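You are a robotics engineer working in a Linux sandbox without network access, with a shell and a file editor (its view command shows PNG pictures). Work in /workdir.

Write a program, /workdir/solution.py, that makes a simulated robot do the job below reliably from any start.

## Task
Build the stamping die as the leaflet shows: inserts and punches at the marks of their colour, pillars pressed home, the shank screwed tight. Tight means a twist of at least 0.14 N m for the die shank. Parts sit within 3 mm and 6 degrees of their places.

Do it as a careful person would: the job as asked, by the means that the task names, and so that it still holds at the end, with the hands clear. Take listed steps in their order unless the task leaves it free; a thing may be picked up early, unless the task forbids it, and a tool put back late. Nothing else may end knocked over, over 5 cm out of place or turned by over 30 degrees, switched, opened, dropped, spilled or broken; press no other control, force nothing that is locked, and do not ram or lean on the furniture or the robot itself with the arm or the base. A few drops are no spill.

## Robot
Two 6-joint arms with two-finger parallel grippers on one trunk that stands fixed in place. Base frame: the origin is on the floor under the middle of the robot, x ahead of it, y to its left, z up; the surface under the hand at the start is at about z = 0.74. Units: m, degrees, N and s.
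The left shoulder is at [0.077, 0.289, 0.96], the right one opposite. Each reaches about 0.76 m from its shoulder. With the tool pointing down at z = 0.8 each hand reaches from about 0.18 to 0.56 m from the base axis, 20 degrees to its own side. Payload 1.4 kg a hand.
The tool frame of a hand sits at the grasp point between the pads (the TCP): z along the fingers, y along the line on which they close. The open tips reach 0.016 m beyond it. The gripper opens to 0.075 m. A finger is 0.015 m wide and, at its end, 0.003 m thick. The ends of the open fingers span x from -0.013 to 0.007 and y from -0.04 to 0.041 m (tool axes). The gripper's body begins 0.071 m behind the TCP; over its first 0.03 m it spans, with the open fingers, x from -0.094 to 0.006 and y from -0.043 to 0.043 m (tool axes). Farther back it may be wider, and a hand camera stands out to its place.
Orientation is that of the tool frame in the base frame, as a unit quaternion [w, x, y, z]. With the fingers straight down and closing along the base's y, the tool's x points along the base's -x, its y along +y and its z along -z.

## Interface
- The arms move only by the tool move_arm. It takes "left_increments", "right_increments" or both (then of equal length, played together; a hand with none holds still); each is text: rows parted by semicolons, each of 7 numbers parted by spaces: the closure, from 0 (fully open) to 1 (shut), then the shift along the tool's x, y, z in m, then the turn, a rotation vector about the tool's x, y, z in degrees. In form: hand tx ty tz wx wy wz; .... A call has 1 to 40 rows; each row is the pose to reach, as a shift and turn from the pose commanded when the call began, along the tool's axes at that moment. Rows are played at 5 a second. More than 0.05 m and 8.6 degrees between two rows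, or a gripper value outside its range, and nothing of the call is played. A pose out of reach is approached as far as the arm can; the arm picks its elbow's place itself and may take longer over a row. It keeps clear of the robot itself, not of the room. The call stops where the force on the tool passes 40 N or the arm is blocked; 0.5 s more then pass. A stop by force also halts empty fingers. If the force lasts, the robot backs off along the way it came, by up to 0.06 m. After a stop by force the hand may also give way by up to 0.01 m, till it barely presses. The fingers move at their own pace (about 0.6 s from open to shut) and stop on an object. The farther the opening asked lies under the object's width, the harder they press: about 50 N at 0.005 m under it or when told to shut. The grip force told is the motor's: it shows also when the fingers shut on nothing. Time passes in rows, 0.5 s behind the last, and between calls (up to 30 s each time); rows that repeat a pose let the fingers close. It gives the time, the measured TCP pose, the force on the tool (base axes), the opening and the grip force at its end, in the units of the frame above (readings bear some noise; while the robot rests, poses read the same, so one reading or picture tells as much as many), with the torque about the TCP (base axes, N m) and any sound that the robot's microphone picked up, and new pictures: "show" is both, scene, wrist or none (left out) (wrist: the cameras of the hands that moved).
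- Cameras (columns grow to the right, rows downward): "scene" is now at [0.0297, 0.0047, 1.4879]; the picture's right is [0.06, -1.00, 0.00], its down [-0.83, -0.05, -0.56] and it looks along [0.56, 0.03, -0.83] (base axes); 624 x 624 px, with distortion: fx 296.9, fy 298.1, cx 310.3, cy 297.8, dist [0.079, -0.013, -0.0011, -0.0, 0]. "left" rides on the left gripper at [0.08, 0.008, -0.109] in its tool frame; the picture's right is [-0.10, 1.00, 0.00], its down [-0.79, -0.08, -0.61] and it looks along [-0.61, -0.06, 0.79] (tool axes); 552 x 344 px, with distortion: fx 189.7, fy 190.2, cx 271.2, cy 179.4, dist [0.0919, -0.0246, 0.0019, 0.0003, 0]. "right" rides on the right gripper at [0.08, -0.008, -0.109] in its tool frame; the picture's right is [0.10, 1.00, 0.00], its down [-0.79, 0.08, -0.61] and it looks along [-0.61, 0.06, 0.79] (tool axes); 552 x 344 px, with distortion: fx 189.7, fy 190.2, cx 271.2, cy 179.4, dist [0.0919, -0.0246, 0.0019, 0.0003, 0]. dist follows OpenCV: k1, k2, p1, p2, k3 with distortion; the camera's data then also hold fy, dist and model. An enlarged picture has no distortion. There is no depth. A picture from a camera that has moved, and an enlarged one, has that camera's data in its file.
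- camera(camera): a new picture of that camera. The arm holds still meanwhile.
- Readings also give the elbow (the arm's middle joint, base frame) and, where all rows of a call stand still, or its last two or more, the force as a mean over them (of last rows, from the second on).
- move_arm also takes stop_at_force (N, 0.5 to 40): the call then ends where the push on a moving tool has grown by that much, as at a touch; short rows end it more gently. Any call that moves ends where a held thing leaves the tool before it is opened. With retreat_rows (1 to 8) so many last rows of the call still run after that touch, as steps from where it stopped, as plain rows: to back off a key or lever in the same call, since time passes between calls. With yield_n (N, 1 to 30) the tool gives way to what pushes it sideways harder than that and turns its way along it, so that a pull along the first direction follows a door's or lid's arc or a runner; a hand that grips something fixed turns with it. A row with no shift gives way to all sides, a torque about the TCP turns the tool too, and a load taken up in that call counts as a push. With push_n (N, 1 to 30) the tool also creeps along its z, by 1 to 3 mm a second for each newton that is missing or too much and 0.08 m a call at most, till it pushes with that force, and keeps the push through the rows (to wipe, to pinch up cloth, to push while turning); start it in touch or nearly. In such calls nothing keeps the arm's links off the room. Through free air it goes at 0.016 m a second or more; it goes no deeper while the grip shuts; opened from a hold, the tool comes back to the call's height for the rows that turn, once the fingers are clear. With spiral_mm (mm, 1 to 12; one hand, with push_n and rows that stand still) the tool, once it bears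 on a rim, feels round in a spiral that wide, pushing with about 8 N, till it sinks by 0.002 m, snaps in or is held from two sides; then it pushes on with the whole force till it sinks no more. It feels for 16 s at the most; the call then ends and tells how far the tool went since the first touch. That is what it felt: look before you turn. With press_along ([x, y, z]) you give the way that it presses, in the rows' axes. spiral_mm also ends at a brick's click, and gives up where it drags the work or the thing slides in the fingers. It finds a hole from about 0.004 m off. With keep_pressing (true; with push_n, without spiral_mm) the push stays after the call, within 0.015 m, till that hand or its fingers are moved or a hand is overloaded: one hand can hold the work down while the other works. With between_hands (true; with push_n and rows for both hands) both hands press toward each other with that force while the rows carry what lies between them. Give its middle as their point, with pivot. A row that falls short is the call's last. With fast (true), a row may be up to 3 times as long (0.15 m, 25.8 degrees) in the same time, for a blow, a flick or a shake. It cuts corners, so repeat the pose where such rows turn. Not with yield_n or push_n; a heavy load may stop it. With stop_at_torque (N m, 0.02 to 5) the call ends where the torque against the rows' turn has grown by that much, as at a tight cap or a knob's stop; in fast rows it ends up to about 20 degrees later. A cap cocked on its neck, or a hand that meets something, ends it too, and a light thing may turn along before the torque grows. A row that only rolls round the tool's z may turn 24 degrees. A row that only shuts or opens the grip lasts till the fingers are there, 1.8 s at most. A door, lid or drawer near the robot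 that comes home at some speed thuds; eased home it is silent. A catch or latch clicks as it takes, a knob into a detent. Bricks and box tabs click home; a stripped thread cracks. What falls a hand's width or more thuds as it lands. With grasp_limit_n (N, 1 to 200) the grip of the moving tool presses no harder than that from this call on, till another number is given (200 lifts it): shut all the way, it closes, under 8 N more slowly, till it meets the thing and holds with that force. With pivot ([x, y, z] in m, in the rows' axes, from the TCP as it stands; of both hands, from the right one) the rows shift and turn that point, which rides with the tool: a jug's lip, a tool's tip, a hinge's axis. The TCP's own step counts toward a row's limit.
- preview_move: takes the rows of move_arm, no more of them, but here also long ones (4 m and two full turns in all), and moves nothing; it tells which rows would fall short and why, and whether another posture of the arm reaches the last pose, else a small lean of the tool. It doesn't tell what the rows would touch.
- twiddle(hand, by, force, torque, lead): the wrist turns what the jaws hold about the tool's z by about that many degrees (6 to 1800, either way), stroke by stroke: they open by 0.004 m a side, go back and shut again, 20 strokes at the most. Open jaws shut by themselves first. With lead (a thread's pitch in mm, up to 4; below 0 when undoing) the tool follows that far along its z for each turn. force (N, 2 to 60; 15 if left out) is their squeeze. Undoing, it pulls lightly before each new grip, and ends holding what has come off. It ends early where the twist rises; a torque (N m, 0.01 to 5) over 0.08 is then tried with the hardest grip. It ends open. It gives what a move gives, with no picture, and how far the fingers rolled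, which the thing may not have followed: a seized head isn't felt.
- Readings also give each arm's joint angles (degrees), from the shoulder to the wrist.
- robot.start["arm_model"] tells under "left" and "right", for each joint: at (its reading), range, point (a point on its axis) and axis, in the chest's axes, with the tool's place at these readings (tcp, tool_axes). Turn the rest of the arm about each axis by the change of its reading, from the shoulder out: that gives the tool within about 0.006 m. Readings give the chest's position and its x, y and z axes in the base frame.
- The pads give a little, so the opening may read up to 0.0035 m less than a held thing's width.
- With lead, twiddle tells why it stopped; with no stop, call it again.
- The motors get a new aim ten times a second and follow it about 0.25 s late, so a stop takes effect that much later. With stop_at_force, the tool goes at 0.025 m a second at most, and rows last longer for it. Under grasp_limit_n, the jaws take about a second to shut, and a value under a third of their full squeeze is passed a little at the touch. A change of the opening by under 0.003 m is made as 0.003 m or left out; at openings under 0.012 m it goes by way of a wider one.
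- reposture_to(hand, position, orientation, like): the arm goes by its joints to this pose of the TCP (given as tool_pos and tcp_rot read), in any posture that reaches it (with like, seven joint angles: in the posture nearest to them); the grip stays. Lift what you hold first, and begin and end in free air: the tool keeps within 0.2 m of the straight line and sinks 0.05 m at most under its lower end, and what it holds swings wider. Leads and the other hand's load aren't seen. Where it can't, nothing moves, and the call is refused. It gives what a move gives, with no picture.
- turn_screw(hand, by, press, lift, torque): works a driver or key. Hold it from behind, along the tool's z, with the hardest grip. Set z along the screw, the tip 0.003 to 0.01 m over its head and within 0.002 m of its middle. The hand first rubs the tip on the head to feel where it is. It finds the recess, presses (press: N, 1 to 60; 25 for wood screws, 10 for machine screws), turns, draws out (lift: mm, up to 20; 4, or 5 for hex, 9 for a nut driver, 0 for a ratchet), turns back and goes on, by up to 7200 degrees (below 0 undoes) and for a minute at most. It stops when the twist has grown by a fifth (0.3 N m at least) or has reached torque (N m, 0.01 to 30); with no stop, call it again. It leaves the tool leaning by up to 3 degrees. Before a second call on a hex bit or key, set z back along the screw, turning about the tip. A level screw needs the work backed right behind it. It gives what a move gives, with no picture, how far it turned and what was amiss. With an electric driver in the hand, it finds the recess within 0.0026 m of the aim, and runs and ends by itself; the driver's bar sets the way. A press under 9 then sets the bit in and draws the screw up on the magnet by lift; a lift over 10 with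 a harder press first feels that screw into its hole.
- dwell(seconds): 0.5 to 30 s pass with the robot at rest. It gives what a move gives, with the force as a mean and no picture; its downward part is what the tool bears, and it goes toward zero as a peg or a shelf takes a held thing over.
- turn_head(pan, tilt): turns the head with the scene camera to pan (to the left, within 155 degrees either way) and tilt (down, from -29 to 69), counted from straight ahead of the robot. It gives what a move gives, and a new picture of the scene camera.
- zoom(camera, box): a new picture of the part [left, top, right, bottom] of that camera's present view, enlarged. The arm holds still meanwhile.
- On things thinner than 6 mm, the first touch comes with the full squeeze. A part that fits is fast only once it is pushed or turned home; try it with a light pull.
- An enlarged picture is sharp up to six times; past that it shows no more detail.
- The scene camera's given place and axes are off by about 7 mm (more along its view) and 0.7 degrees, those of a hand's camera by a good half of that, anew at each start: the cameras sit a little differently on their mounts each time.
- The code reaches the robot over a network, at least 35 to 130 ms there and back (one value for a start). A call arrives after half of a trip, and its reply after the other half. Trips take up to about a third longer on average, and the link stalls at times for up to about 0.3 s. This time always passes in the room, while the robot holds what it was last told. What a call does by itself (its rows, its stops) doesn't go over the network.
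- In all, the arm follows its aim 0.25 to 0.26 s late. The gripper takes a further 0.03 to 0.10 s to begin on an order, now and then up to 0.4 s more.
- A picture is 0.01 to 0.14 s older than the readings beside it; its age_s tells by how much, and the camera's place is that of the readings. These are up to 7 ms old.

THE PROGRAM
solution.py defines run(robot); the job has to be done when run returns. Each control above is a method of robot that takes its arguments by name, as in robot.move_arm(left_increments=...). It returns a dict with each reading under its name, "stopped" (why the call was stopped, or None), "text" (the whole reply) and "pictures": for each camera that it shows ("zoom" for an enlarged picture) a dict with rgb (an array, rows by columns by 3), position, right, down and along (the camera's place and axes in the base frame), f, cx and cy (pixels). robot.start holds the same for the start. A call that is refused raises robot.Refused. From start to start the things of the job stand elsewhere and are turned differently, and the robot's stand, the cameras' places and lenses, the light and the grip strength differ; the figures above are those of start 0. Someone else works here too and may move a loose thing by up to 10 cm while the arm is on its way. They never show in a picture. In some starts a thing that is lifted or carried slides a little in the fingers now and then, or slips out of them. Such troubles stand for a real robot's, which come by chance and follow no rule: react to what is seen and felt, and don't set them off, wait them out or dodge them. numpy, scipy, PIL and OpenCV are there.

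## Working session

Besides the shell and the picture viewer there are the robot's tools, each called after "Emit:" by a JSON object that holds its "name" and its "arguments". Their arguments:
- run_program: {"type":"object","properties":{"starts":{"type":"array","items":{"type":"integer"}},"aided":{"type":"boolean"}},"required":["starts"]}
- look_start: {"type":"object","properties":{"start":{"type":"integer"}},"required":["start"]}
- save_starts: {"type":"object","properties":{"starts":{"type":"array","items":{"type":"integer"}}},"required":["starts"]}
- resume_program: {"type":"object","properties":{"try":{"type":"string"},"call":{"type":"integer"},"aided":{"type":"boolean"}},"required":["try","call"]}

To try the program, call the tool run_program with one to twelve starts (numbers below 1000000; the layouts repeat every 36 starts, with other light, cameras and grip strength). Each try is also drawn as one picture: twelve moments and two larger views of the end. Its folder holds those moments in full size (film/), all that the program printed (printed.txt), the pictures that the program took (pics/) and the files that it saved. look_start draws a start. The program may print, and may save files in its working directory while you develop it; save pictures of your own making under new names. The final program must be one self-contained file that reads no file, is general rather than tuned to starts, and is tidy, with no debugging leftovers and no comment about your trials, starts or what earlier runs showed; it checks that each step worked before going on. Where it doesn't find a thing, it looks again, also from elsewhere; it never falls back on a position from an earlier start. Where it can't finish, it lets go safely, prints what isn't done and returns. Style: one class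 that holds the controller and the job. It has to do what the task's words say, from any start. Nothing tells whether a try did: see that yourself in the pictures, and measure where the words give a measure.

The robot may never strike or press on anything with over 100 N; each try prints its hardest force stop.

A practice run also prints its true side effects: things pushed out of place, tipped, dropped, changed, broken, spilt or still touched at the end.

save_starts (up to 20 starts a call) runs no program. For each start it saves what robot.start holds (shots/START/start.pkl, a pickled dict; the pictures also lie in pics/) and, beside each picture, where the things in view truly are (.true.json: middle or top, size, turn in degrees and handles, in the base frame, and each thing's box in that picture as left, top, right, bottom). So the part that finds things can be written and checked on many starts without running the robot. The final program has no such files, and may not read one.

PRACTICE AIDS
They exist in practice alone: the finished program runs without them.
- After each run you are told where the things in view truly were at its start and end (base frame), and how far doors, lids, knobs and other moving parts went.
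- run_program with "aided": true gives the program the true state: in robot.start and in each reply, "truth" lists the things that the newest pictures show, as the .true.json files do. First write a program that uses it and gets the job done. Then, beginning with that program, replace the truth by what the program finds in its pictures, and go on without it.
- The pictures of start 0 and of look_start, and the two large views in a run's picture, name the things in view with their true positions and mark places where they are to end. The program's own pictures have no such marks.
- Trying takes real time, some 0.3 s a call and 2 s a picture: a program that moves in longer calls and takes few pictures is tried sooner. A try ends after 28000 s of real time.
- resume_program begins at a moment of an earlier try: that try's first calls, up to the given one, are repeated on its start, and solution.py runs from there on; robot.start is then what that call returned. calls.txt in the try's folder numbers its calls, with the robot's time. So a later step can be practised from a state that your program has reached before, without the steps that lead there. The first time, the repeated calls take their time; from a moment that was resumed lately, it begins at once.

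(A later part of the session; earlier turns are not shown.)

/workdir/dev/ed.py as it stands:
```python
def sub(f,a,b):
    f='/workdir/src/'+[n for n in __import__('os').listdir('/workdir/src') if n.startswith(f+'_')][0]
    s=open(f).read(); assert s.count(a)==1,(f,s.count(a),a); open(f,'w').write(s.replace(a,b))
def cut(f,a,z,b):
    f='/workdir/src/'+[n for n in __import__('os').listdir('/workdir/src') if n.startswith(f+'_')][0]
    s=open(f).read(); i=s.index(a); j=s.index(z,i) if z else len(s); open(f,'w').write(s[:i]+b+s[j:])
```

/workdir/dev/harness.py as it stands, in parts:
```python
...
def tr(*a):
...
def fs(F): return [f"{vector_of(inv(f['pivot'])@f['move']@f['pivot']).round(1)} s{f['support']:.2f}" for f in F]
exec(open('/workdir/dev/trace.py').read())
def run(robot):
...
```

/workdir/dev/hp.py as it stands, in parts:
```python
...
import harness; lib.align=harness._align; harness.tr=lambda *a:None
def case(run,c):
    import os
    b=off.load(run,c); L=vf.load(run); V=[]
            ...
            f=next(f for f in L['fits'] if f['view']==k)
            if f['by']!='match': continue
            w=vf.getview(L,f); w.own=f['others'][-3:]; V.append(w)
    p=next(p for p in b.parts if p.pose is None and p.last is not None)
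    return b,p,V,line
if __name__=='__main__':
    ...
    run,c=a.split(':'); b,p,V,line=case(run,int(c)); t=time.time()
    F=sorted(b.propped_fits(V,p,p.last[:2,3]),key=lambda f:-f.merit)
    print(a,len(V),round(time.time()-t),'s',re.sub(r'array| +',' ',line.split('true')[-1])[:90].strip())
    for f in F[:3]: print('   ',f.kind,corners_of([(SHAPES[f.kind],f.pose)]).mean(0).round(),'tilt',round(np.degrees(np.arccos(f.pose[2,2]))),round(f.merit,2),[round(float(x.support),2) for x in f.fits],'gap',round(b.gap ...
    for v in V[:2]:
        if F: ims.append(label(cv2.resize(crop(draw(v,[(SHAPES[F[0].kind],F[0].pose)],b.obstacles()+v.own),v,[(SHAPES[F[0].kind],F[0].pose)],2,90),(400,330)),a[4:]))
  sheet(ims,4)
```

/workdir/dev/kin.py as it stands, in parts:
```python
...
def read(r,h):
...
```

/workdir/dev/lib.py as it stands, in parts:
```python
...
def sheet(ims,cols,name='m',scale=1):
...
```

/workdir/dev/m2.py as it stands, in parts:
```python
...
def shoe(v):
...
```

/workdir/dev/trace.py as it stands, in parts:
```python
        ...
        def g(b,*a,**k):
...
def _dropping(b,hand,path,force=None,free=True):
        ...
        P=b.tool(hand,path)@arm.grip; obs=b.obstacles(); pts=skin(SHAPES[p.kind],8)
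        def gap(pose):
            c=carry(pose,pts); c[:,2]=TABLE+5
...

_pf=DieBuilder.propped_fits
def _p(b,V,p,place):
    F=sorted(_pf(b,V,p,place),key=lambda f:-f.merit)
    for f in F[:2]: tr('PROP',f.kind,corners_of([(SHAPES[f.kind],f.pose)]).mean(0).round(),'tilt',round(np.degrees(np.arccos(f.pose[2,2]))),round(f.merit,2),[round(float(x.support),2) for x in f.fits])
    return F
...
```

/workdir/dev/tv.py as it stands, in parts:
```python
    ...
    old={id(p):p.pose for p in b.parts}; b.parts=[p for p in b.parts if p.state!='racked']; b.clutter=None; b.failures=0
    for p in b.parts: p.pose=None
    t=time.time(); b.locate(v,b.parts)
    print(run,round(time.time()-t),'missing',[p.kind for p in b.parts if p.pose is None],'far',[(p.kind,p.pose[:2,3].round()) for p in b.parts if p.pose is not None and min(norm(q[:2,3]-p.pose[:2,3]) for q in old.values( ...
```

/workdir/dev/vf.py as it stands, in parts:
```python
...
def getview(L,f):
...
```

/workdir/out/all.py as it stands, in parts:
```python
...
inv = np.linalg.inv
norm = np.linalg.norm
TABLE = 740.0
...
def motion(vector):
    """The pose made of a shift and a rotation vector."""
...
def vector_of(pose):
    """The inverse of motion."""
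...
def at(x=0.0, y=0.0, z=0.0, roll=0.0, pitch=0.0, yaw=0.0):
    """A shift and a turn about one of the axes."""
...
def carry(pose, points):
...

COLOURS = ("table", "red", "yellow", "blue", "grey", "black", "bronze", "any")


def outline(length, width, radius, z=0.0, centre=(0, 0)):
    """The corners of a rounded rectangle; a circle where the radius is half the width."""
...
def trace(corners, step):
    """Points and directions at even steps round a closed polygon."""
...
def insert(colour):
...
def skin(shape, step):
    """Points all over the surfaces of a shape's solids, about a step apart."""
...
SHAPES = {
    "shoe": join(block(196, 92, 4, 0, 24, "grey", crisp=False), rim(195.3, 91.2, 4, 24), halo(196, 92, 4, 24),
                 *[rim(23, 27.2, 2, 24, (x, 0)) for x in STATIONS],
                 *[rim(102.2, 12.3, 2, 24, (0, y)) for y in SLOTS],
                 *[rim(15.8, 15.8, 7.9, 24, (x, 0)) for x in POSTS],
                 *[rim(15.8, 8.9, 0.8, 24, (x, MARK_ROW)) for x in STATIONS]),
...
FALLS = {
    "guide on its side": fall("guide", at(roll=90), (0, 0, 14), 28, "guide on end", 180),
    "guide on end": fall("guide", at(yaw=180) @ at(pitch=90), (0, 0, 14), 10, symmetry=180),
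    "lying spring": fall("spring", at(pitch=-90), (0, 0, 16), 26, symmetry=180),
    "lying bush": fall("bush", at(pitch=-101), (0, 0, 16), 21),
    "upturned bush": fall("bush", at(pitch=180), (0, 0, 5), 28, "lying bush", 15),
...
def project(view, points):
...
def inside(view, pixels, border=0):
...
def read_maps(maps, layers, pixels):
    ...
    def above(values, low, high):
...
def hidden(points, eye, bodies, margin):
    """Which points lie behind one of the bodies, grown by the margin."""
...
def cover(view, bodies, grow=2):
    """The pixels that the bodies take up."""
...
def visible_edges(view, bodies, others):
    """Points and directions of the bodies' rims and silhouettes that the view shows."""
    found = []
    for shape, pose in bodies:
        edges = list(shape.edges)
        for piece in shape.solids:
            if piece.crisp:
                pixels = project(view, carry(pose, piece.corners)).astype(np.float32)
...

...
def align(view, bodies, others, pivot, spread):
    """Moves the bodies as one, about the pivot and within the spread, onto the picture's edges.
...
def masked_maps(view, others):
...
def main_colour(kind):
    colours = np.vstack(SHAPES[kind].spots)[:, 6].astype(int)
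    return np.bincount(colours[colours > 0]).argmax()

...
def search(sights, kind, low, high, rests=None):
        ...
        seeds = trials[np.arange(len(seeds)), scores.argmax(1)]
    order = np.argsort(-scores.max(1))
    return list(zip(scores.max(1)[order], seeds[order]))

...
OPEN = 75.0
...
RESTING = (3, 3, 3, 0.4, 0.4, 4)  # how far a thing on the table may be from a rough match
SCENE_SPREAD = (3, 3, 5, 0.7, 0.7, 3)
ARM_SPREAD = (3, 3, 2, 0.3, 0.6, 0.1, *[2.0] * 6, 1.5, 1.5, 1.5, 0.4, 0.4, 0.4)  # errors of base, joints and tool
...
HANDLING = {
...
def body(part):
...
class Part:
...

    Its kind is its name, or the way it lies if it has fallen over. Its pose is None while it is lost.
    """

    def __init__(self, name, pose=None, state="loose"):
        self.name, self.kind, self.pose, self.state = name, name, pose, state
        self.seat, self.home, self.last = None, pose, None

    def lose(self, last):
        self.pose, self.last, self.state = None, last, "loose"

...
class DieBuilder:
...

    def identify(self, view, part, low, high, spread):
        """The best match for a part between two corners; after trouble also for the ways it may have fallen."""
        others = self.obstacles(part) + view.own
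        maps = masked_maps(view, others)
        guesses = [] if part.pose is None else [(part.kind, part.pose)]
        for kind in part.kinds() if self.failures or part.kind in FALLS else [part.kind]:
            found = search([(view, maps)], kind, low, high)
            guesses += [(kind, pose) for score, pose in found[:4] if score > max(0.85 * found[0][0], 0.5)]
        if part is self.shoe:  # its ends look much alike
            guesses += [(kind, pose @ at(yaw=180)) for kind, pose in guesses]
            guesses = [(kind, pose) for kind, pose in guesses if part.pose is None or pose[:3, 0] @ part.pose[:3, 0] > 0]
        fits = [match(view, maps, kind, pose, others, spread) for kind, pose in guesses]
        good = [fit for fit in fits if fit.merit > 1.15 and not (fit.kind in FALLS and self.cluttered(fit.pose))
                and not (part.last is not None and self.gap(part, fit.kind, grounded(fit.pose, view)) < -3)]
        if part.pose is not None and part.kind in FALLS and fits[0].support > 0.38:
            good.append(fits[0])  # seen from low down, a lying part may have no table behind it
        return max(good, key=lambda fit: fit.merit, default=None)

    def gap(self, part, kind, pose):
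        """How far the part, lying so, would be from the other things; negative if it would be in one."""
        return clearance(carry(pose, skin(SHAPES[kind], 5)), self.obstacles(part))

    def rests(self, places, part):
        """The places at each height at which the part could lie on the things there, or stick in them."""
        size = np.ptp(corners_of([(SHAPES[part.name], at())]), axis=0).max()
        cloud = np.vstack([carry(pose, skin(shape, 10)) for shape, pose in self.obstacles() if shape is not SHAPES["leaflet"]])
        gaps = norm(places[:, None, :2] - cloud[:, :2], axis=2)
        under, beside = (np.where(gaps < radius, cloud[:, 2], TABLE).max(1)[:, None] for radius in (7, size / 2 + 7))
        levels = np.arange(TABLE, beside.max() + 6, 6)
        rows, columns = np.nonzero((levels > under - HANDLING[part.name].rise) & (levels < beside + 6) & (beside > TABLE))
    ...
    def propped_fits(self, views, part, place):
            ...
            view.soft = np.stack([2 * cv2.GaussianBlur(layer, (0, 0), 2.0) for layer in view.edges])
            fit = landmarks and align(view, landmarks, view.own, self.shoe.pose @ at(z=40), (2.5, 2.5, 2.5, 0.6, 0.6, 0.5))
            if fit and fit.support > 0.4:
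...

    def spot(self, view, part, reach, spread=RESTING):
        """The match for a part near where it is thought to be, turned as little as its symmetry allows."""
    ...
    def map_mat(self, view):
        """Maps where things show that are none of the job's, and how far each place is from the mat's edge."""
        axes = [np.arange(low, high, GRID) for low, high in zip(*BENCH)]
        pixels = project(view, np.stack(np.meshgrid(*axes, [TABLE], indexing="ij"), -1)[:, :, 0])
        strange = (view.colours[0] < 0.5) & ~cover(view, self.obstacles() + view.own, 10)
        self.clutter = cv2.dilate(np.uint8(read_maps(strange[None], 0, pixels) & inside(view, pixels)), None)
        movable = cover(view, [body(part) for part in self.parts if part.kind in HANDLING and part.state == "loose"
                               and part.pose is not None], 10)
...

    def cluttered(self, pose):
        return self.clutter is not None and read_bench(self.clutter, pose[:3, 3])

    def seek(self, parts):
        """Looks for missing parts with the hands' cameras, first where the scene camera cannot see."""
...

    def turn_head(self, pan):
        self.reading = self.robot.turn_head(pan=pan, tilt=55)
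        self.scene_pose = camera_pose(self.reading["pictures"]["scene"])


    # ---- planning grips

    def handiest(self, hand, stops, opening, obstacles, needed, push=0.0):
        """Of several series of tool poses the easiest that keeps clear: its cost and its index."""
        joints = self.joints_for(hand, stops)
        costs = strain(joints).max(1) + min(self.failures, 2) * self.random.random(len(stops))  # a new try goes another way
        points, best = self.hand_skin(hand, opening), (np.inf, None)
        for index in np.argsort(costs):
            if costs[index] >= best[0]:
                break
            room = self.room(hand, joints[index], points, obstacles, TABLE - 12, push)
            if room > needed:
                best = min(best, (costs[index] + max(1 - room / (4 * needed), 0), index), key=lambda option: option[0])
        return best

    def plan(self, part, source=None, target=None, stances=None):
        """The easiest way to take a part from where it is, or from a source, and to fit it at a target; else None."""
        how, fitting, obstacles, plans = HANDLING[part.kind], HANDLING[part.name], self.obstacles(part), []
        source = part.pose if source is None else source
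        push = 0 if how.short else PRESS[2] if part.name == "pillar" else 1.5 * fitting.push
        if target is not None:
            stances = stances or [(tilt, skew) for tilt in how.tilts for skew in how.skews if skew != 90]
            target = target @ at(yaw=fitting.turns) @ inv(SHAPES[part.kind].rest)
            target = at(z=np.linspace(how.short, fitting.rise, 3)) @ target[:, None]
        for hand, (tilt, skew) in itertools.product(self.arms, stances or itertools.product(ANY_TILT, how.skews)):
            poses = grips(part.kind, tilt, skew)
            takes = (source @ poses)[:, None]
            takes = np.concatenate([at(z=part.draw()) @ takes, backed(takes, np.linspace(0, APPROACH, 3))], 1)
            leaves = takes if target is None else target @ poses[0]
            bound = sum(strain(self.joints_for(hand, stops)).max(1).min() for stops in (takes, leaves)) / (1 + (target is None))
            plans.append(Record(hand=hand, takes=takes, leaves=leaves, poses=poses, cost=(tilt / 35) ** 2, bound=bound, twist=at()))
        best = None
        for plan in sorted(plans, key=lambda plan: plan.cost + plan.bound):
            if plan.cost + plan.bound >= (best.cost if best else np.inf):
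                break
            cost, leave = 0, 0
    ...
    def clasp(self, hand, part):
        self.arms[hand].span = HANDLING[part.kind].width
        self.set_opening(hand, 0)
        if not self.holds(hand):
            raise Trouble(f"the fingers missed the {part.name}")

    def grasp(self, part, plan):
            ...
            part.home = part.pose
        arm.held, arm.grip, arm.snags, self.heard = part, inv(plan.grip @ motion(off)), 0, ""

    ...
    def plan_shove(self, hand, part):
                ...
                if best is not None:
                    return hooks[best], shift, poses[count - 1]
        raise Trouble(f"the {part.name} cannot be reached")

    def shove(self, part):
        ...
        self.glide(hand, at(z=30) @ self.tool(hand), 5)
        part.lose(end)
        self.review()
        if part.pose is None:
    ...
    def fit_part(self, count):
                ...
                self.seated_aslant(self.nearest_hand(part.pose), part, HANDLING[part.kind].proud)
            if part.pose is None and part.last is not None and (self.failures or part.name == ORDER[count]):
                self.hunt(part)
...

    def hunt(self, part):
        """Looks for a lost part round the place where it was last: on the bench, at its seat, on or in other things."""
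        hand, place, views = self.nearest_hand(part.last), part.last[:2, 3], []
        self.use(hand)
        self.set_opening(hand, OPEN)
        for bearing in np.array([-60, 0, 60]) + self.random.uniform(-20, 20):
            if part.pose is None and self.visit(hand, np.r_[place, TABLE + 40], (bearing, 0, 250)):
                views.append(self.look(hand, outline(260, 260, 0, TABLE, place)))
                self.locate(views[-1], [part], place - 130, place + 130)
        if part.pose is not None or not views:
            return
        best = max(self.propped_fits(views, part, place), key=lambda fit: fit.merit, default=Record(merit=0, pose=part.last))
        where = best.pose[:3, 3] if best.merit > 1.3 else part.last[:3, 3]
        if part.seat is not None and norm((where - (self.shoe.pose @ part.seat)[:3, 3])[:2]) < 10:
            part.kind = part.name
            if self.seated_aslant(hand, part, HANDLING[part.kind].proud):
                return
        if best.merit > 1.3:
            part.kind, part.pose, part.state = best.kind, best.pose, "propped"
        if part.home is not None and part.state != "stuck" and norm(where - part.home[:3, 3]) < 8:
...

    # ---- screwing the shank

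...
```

View /workdir/out/m.png

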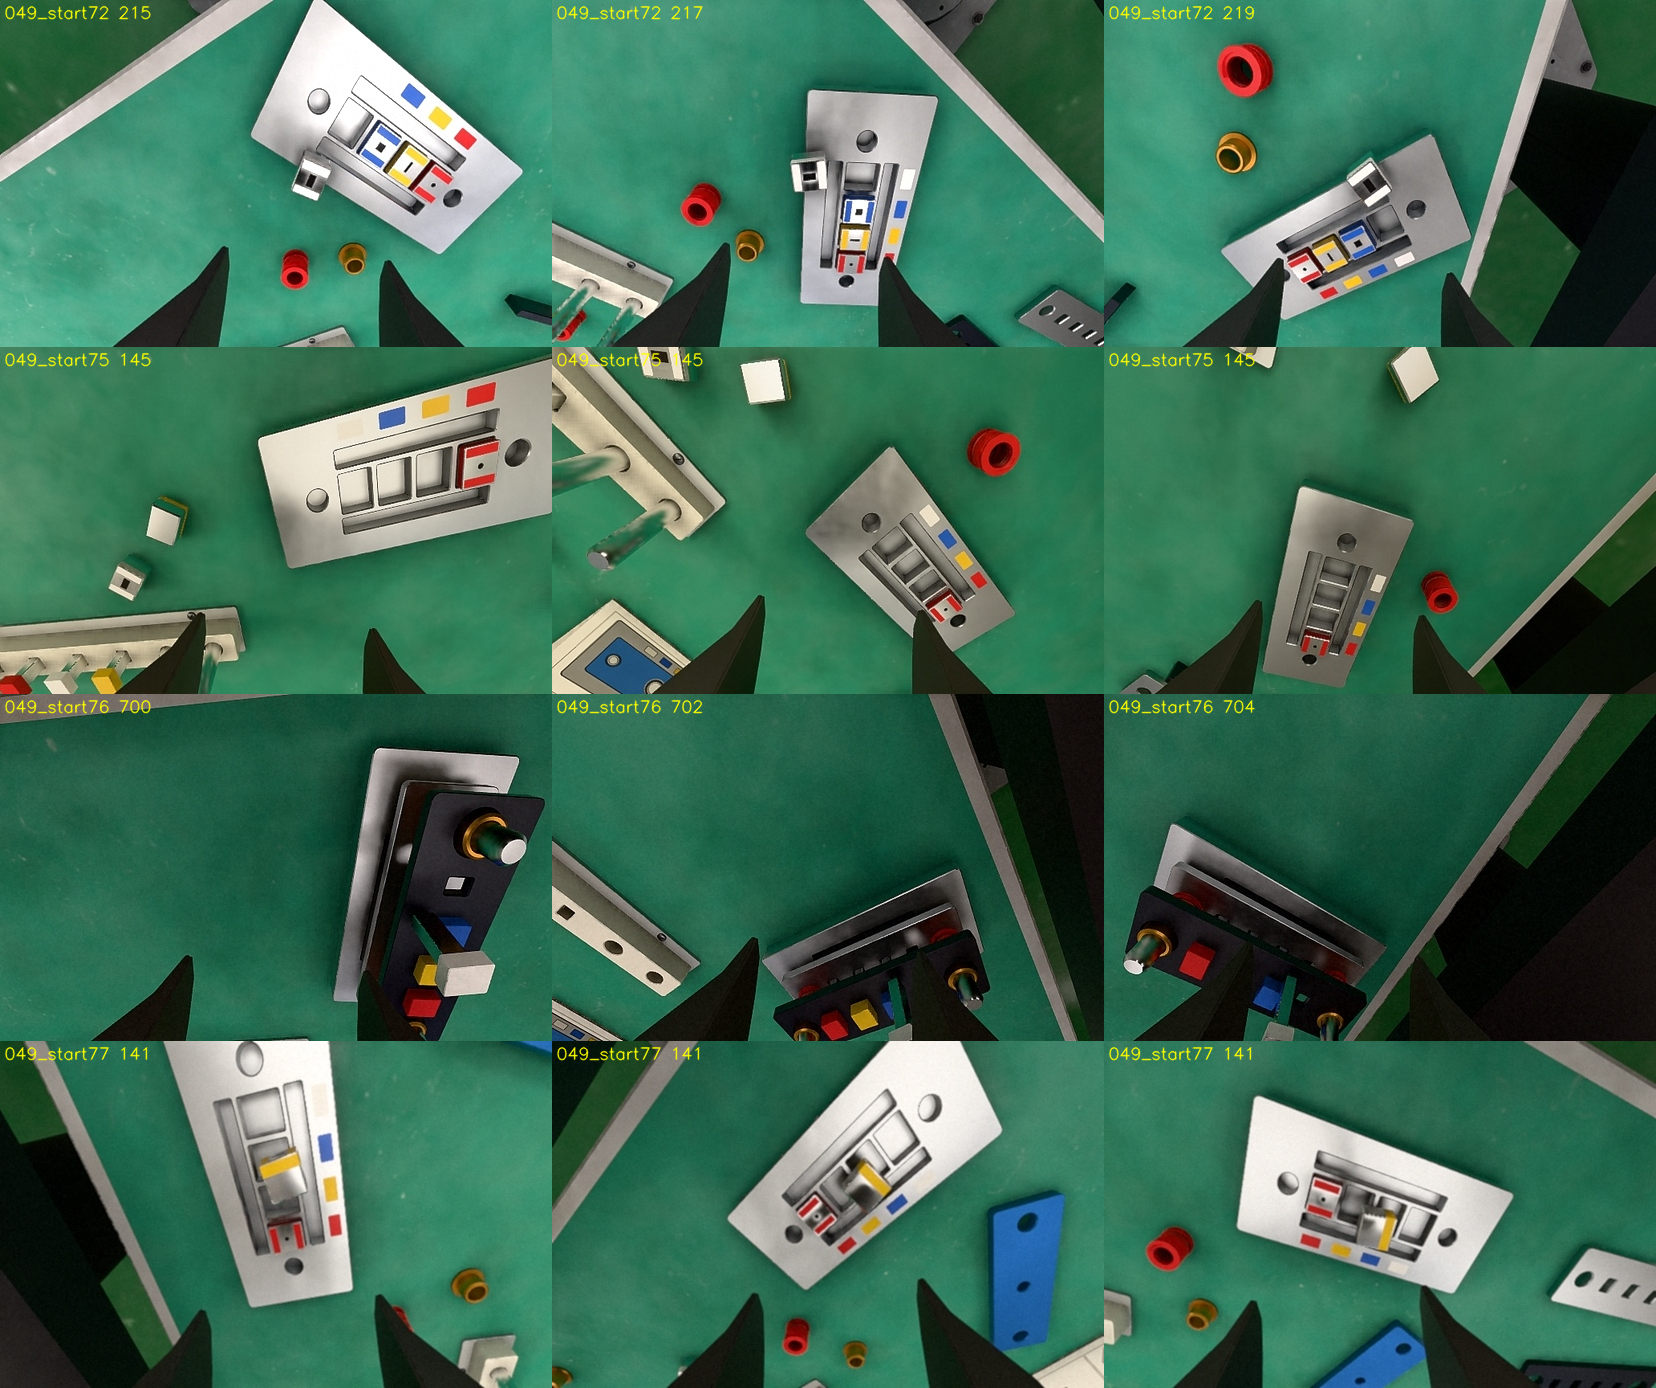

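```bash
cd /workdir; grep -n "\.last\|\.lose(" src/*.py | cut -c1-170; cat > dev/e9.py <<'E'
from ed import *
# ---- traces instead of last
sub('d','''    Its kind is its name, or the way it lies if it has fallen over. Its pose is None while it is lost.
''','''    Its kind is its name, or the way it lies if it has fallen over. Its pose is None while it is lost.
    Its traces are where it was lost and then where it was wrongly thought to be.
''')
sub('d','self.seat, self.home, self.last = None, pose, None','self.seat, self.home, self.traces = None, pose, []')
sub('d','''        self.pose, self.last, self.state = None, last, "loose"''','''        self.pose, self.state = None, "loose"
        self.traces.append(last[:2, 3])''')
sub('f','''arm.held, arm.grip, arm.snags, self.heard = part, inv(plan.grip @ motion(off)), 0, ""''',
'''arm.held, arm.grip, arm.snags = part, inv(plan.grip @ motion(off)), 0
        part.traces, self.heard = [], ""''')
sub('f','''        part.lose(end)
''','''        part.traces = []
        part.lose(end)
''')
sub('f','''                    return hooks[best], shift, poses[count - 1]
''','''                    return hooks[best], shift, poses[count - 1]
        part.lose(part.pose)
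''')
sub('f','''        self.set_opening(hand, 0)
        if not self.holds(hand):''','''        self.set_opening(hand, 0)
        if part.state == "propped" and self.width(hand) > 7:  # it may lie otherwise than it seemed to
            self.arms[hand].span = self.width(hand) + 1
        if not self.holds(hand):''')
sub('g','part.pose is None and part.last is not None and','part.pose is None and part.traces and')
cut('g','    def hunt(','    # ---- screwing','''    def hunt(self, part):
        """Looks for a lost part round its traces: on the bench, at its seat, in the rack, on or in other things."""
        places = part.traces[:1] + [place for place in part.traces[-1:] if norm(place - part.traces[0]) > 50]
        for place in places[::-1]:
            hand = self.nearest_hand(at(*place))
            fit = self.find_fallen(self.circle(hand, place), part, place)
            where = fit.pose[:2, 3] if fit else place
            if part.seat is not None and norm(where - (self.shoe.pose @ part.seat)[:2, 3]) < 10:
                part.kind = part.name
                if self.seated_aslant(hand, part, HANDLING[part.kind].proud):
                    return
            if fit and part.home is not None and norm((fit.pose - part.home)[:3, 3]) < 8:
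                part.kind, part.pose, part.state = part.name, part.home, "racked"
            elif fit:
                part.kind, part.pose, part.state = fit.kind, fit.pose, fit.state
            if part.pose is not None:
                return

''')
cut('e','    def identify(','    def gap(','''    def identify(self, view, part, low, high, spread):
        """The best match for a part on the table between two corners; after trouble also for the ways it may have fallen."""
        others = self.obstacles(part) + view.own
        maps = masked_maps(view, others)
        if part.traces:  # it may have rolled to the mat's rim
            maps[0] = np.maximum(maps[0], 0.7 * (1 - maps[main_colour(part.name)]) * (main_colour(part.name) != GREY))
        guesses = [] if part.pose is None else [(part.kind, part.pose)]
        for kind in part.kinds() if self.failures or part.kind in FALLS else [part.kind]:
            found = search([(view, maps)], kind, low, high)
            guesses += [(kind, pose) for score, pose in found[:4] if score > max(0.85 * found[0][0], 0.5)]
        if part is self.shoe:  # its ends look much alike
            guesses += [(kind, pose @ at(yaw=180)) for kind, pose in guesses]
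            guesses = [(kind, pose) for kind, pose in guesses if part.pose is None or pose[:3, 0] @ part.pose[:3, 0] > 0]
        fits = [match(view, maps, kind, pose, others, spread) for kind, pose in guesses]
        good = [fit for fit in fits if fit.merit > 1.15 and self.plausible(view, part, fit)]
        if part.pose is not None and part.kind in FALLS and fits[0].support > 0.38:
            good.append(fits[0])  # seen from low down, a lying part may have no table behind it
        return max(good, key=lambda fit: fit.merit, default=None)

    def plausible(self, view, part, fit):
        """Whether a match is neither a fixture of the bench, nor inside another thing, nor one that proved wrong."""
        pose = grounded(fit.pose, view)
        if fit.kind in FALLS and self.clutter is not None and read_bench(self.clutter[main_colour(fit.kind)], pose[:3, 3]):
            return False
        if view.camera == "scene" and any(norm(place - pose[:2, 3]) < 12 for place in part.traces[1:]):
            return False
        return not part.traces or self.gap(part, fit.kind, pose) > -3

''')
cut('e','    def rests(','    def spot(','')
sub('e','''    def cluttered(self, pose):
        return self.clutter is not None and read_bench(self.clutter, pose[:3, 3])

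''','')
sub('e','''        strange = (view.colours[0] < 0.5) & ~cover(view, self.obstacles() + view.own, 10)
        self.clutter = cv2.dilate(np.uint8(read_maps(strange[None], 0, pixels) & inside(view, pixels)), None)
''','''        strange = (view.colours > 0.5) & ~cover(view, self.obstacles() + view.own, 10)
        self.clutter = [cv2.dilate(np.uint8(read_maps(strange, colour, pixels) & inside(view, pixels)), None)
                        for colour in range(len(COLOURS))]
''')
sub('e','"""Maps where things show that are none of the job\'s, and how','"""Maps where each colour shows on things that are none of the job\'s, and how')
sub('b','''"bronze", "any")
''','''"bronze", "any")
GREY = COLOURS.index("grey")
''')
sub('c','''    colours = np.vstack(SHAPES[kind].spots)[:, 6].astype(int)
    return np.bincount(colours[colours > 0]).argmax()''','''    """The colour of most of a kind's spots that show from above."""
    marks = np.vstack(SHAPES[kind].spots)
    return np.bincount(marks[(marks[:, 6] > 0) & (marks[:, 5] > -0.5), 6].astype(int)).argmax()''')
sub('e','''    def turn_head(self, pan):
        self.reading = self.robot.turn_head(pan=pan, tilt=55)
        self.scene_pose = camera_pose(self.reading["pictures"]["scene"])
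''','''    def turn_head(self, pan):
        self.reading = self.robot.turn_head(pan=pan, tilt=55)
        self.scene_pose = camera_pose(self.reading["pictures"]["scene"])

    # ---- finding a part that fell

    def heights(self, places, radius):
        """How high the known things stand within a radius of each place."""
        cloud = np.vstack([carry(pose, skin(shape, 10)) for shape, pose in self.obstacles() if shape is not SHAPES["leaflet"]])
        return np.where(norm(places[:, None, :2] - cloud[:, :2], axis=2) < radius, cloud[:, 2], TABLE).max(1)

    def rests(self, places, part):
        """The places at each height at which the part could lie on the things there, or stick in them."""
        size = np.ptp(corners_of([(SHAPES[part.name], at())]), axis=0).max()
        under, beside = (self.heights(places, radius)[:, None] for radius in (7, size / 2 + 7))
        levels = np.arange(TABLE, beside.max() + 6, 6)
        sunk = HANDLING[part.name].rise - HOVER + 3
        rows, columns = np.nonzero((levels > under - sunk) & (levels < beside + 6) & (beside > TABLE))
        return np.c_[places[rows, :2], levels[columns]]

    def circle(self, hand, place):
        """Views of a place from three sides, with the camera's pose corrected by the die if that is near."""
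        self.use(hand)
        self.set_opening(hand, OPEN)
        point, views = np.r_[place, min(self.heights(place[None], 40)[0], TABLE + 70) + 15], []
        for bearing in np.array([-60, 0, 60]) + self.random.uniform(-20, 20):
            if self.visit(hand, point, (bearing, 0, 280)):
                views.append(self.look(hand, outline(260, 260, 0, point[2], place)))
        for view in views if norm(place - self.shoe.pose[:2, 3]) < 150 else []:
            fit = align(view, [body(part) for part in self.assembly()], view.own, self.shoe.pose @ at(z=40), DIE_SPREAD)
            if fit.support > 0.4:
                view.pose = inv(fit.move) @ view.pose
        return views

    def sight(self, view, part):
        """The view with maps of its colours and edges in which the known things say little for the part."""
        colour, maps = main_colour(part.name), view.colours.copy()
        for other in sorted((other for other in self.parts if other.pose is not None), key=lambda other: other.pose[2, 3]):
            mask = cover(view, [body(other)])
            maps[colour, mask] = view.colours[colour, mask] * (0.5 if main_colour(other.kind) == colour else 1)
        maps[0] = np.maximum(maps[0], 1 - maps[colour])
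        maps[:, cover(view, view.own)] = 0.4
        novel = np.ones(maps.shape[1:], np.float32)
        for pixel in project(view, visible_edges(view, self.obstacles(), view.own)[:, :3]):
            cv2.circle(novel, pixel.round().astype(int), 2, 0.25, -1)
        view.soft = np.stack([2 * cv2.GaussianBlur(layer * novel, (0, 0), 2.0) for layer in view.edges])
        return view, maps

    def verify(self, sights, kind, pose, spread, state):
        """Aligns a kind of part with several views at once, and rates it by those that show it."""
        known, points = self.obstacles(), skin(SHAPES[kind], 7)
        for share in (1, 0.4):
            fits = [match(view, maps, kind, pose, known + view.own, np.multiply(spread, share)) for view, maps in sights]
            weights = [fit.information * fit.support + 1e-3 * np.eye(6) for fit in fits]
            pose = pose @ motion(np.linalg.solve(sum(weights), sum(
                weight @ vector_of(inv(pose) @ fit.pose) for weight, fit in zip(weights, fits))))
        cloud = carry(pose, points)
        shown = [np.mean(inside(view, project(view, cloud)) & ~hidden(cloud, view.pose[:3, 3], known + view.own, -1)) for view, _ in sights]
        merit = np.average([fit.merit for fit in fits] + [0.9], weights=shown + [0.5]) - 0.2 * (1 - pose[2, 2])
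        return Record(kind=kind, pose=pose, state=state, merit=merit, fits=fits, shown=shown)

    def fallen_fits(self, views, part, place):
        """Matches for a part near a place: first on the table, then on other things, leaning or sticking in them."""
        sights = [self.sight(view, part) for view in views]
        for view in views:
            fit = self.identify(view, part, place - 130, place + 130, RESTING)
            if fit:
                fit = self.verify(sights, fit.kind, grounded(fit.pose, view), RESTING, "loose")
                fit.merit += 0.08
                yield fit
        for kind in dict.fromkeys([part.name] + part.kinds()) if views else []:
            for _, pose in search(sights, kind, place - 90, place + 90, lambda places: self.rests(places, part))[:4]:
                yield self.verify(sights, kind, pose, (3, 3, 3, 6, 6, 6), "propped")

    def find_fallen(self, views, part, place):
        """The best match for a part near a place, or None."""
        best = max(self.fallen_fits(views, part, place), key=lambda fit: fit.merit, default=None)
        return best if best and best.merit > 1.2 else None
''')
sub('d','''SCENE_SPREAD =''','''DIE_SPREAD = (2.5, 2.5, 2.5, 0.6, 0.6, 0.5)
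SCENE_SPREAD =''')
sub('g','self.shoe.pose @ at(z=40), (2.5, 2.5, 2.5, 0.6, 0.6, 0.5))','self.shoe.pose @ at(z=40), DIE_SPREAD)')
sub('c','''    order = np.argsort(-scores.max(1))
    return list(zip(scores.max(1)[order], seeds[order]))''','''    found = []
    for index in np.argsort(-scores.max(1)):
        if not rests or all(np.abs(vector_of(inv(pose) @ seeds[index]) / [1, 1, 1, 4, 4, 4]).max() > 4 for _, pose in found):
            found.append((scores[index].max(), seeds[index]))
    return found''')
E
cd dev; python3 e9.py; cd ..; python3 dev/lib.py; python3 - <<'E'
s=open('/workdir/dev/trace.py').read()
s=s.replace('DieBuilder.propped_fits','DieBuilder.fallen_fits').replace("tr('PROP',f.kind,","tr('PROP',f.state,f.kind,").replace("for x in f.fits])","for x in f.fits],np.round(f.shown,1))")
open('/workdir/dev/trace.py','w').write(s)
s=open('/workdir/dev/hp.py').read()
s=s.replace("if f['by']!='match': continue","if not any(g['view']==k and g['by']=='match' for g in L['fits']): continue")
s=s.replace("w=vf.getview(L,f);","g=[g for g in L['fits'] if g['view']==k and g['by']=='match'][-1]; w=vf.getview(L,g); f=g;")
s=s.replace("    p=next(p for p in b.parts if p.pose is None and p.last is not None)\n","""    for p in b.parts:
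        if not hasattr(p,'traces'): p.traces=[] if p.last is None or p.pose is not None else [p.last[:2,3]]
    if not isinstance(b.clutter,list): b.clutter=[b.clutter*(k in(4,5,7)) for k in range(8)]
    p=next(p for p in b.parts if p.pose is None and p.traces)
""")
s=s.replace("b.propped_fits(V,p,p.last[:2,3])","b.fallen_fits(V,p,p.traces[-1])").replace("print('   ',f.kind,","print('   ',f.state,f.kind,").replace("'gap',round(b.gap(p,f.kind,f.pose))","np.round(f.shown,1)").replace("F[:3]","F[:NF]").replace("def case","NF=2\ndef case").replace("V[:2]","V[:1]").replace("sheet(ims,4)","sheet(ims,5)")
open('/workdir/dev/hp.py','w').write(s)
E
python3 -c "
import sys; sys.path.insert(0,'dev')
from lib import *
print({k:COLOURS[main_colour(k)] for k in SHAPES if 'blue' not in k and 'red' not in k})"; for s in 72 73 74 75 76 77; do python3 - <<E
import re,glob
st=sorted(int(re.findall(r'state_(\d+)',f)[0]) for f in glob.glob('/workdir/runs/049_start$s/state_*'))
h=[int(l[1:].split()[0]) for l in open('/workdir/runs/049_start$s/trace.txt') if '] hunt' in l]
print($s,[max(x for x in st if x<c) for c in h])
E
done
```

```text
src/d_robot.py:116:        self.seat, self.home, self.last = None, pose, None
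src/d_robot.py:119:        self.pose, self.last, self.state = None, last, "loose"
src/e_look.py:57:                and not (part.last is not None and self.gap(part, fit.kind, grounded(fit.pose, view)) < -3)]
src/e_look.py:270:                part.lose(part.pose)
src/f_handle.py:65:            part.lose(pose)
src/f_handle.py:238:        part.lose(end)
src/f_handle.py:330:        part.lose(part.pose)
src/g_job.py:123:            part.lose(part.pose)
src/g_job.py:175:            if part.pose is None and part.last is not None and (self.failures or part.name == ORDER[count]):
src/g_job.py:196:        hand, place, views = self.nearest_hand(part.last), part.last[:2, 3], []
src/g_job.py:205:        best = max(self.propped_fits(views, part, place), key=lambda fit: fit.merit, default=Record(merit=0, pose=part.last))
src/g_job.py:206:        where = best.pose[:3, 3] if best.merit > 1.3 else part.last[:3, 3]
src/h_run.py:23:                part.lose(self.tool(hand) @ arm.grip)
{'shoe': 'grey', 'rack': 'grey', 'leaflet': 'grey', 'guide': 'black', 'pillar': 'any', 'stripper': 'grey', 'holder': 'black', 'top plate': 'blue', 'spring': 'red', 'bush': 'bronze', 'shank': 'black', 'yellow insert': 'yellow', 'grey insert': 'grey', 'yellow punch': 'yellow', 'grey punch': 'grey', 'guide on its side': 'black', 'guide on end': 'black', 'lying spring': 'red', 'lying bush': 'any', 'upturned bush': 'any', 'lying pillar': 'any', 'lying shank': 'any', 'yellow insert on its face': 'yellow', 'yellow insert on its side': 'yellow', 'upturned yellow insert': 'yellow', 'yellow punch on its face': 'yellow', 'yellow punch on its side': 'yellow', 'grey insert on its face': 'grey', 'grey insert on its side': 'grey', 'upturned grey insert': 'grey', 'grey punch on its face': 'grey', 'grey punch on its side': 'grey'}
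72 [149, 211, 225, 246, 261, 276, 298, 313, 327, 342, 371, 384]
73 [141, 468, 482, 515, 564, 578, 624, 670, 716, 730, 777, 823, 869, 916, 930]
74 [107]
75 [113, 137, 182, 227, 241, 288, 335, 381, 428, 475, 521]
76 [254, 384, 682, 696, 711]
77 [132, 155, 179, 207, 376, 391, 413, 439, 452, 475, 501, 514]
```

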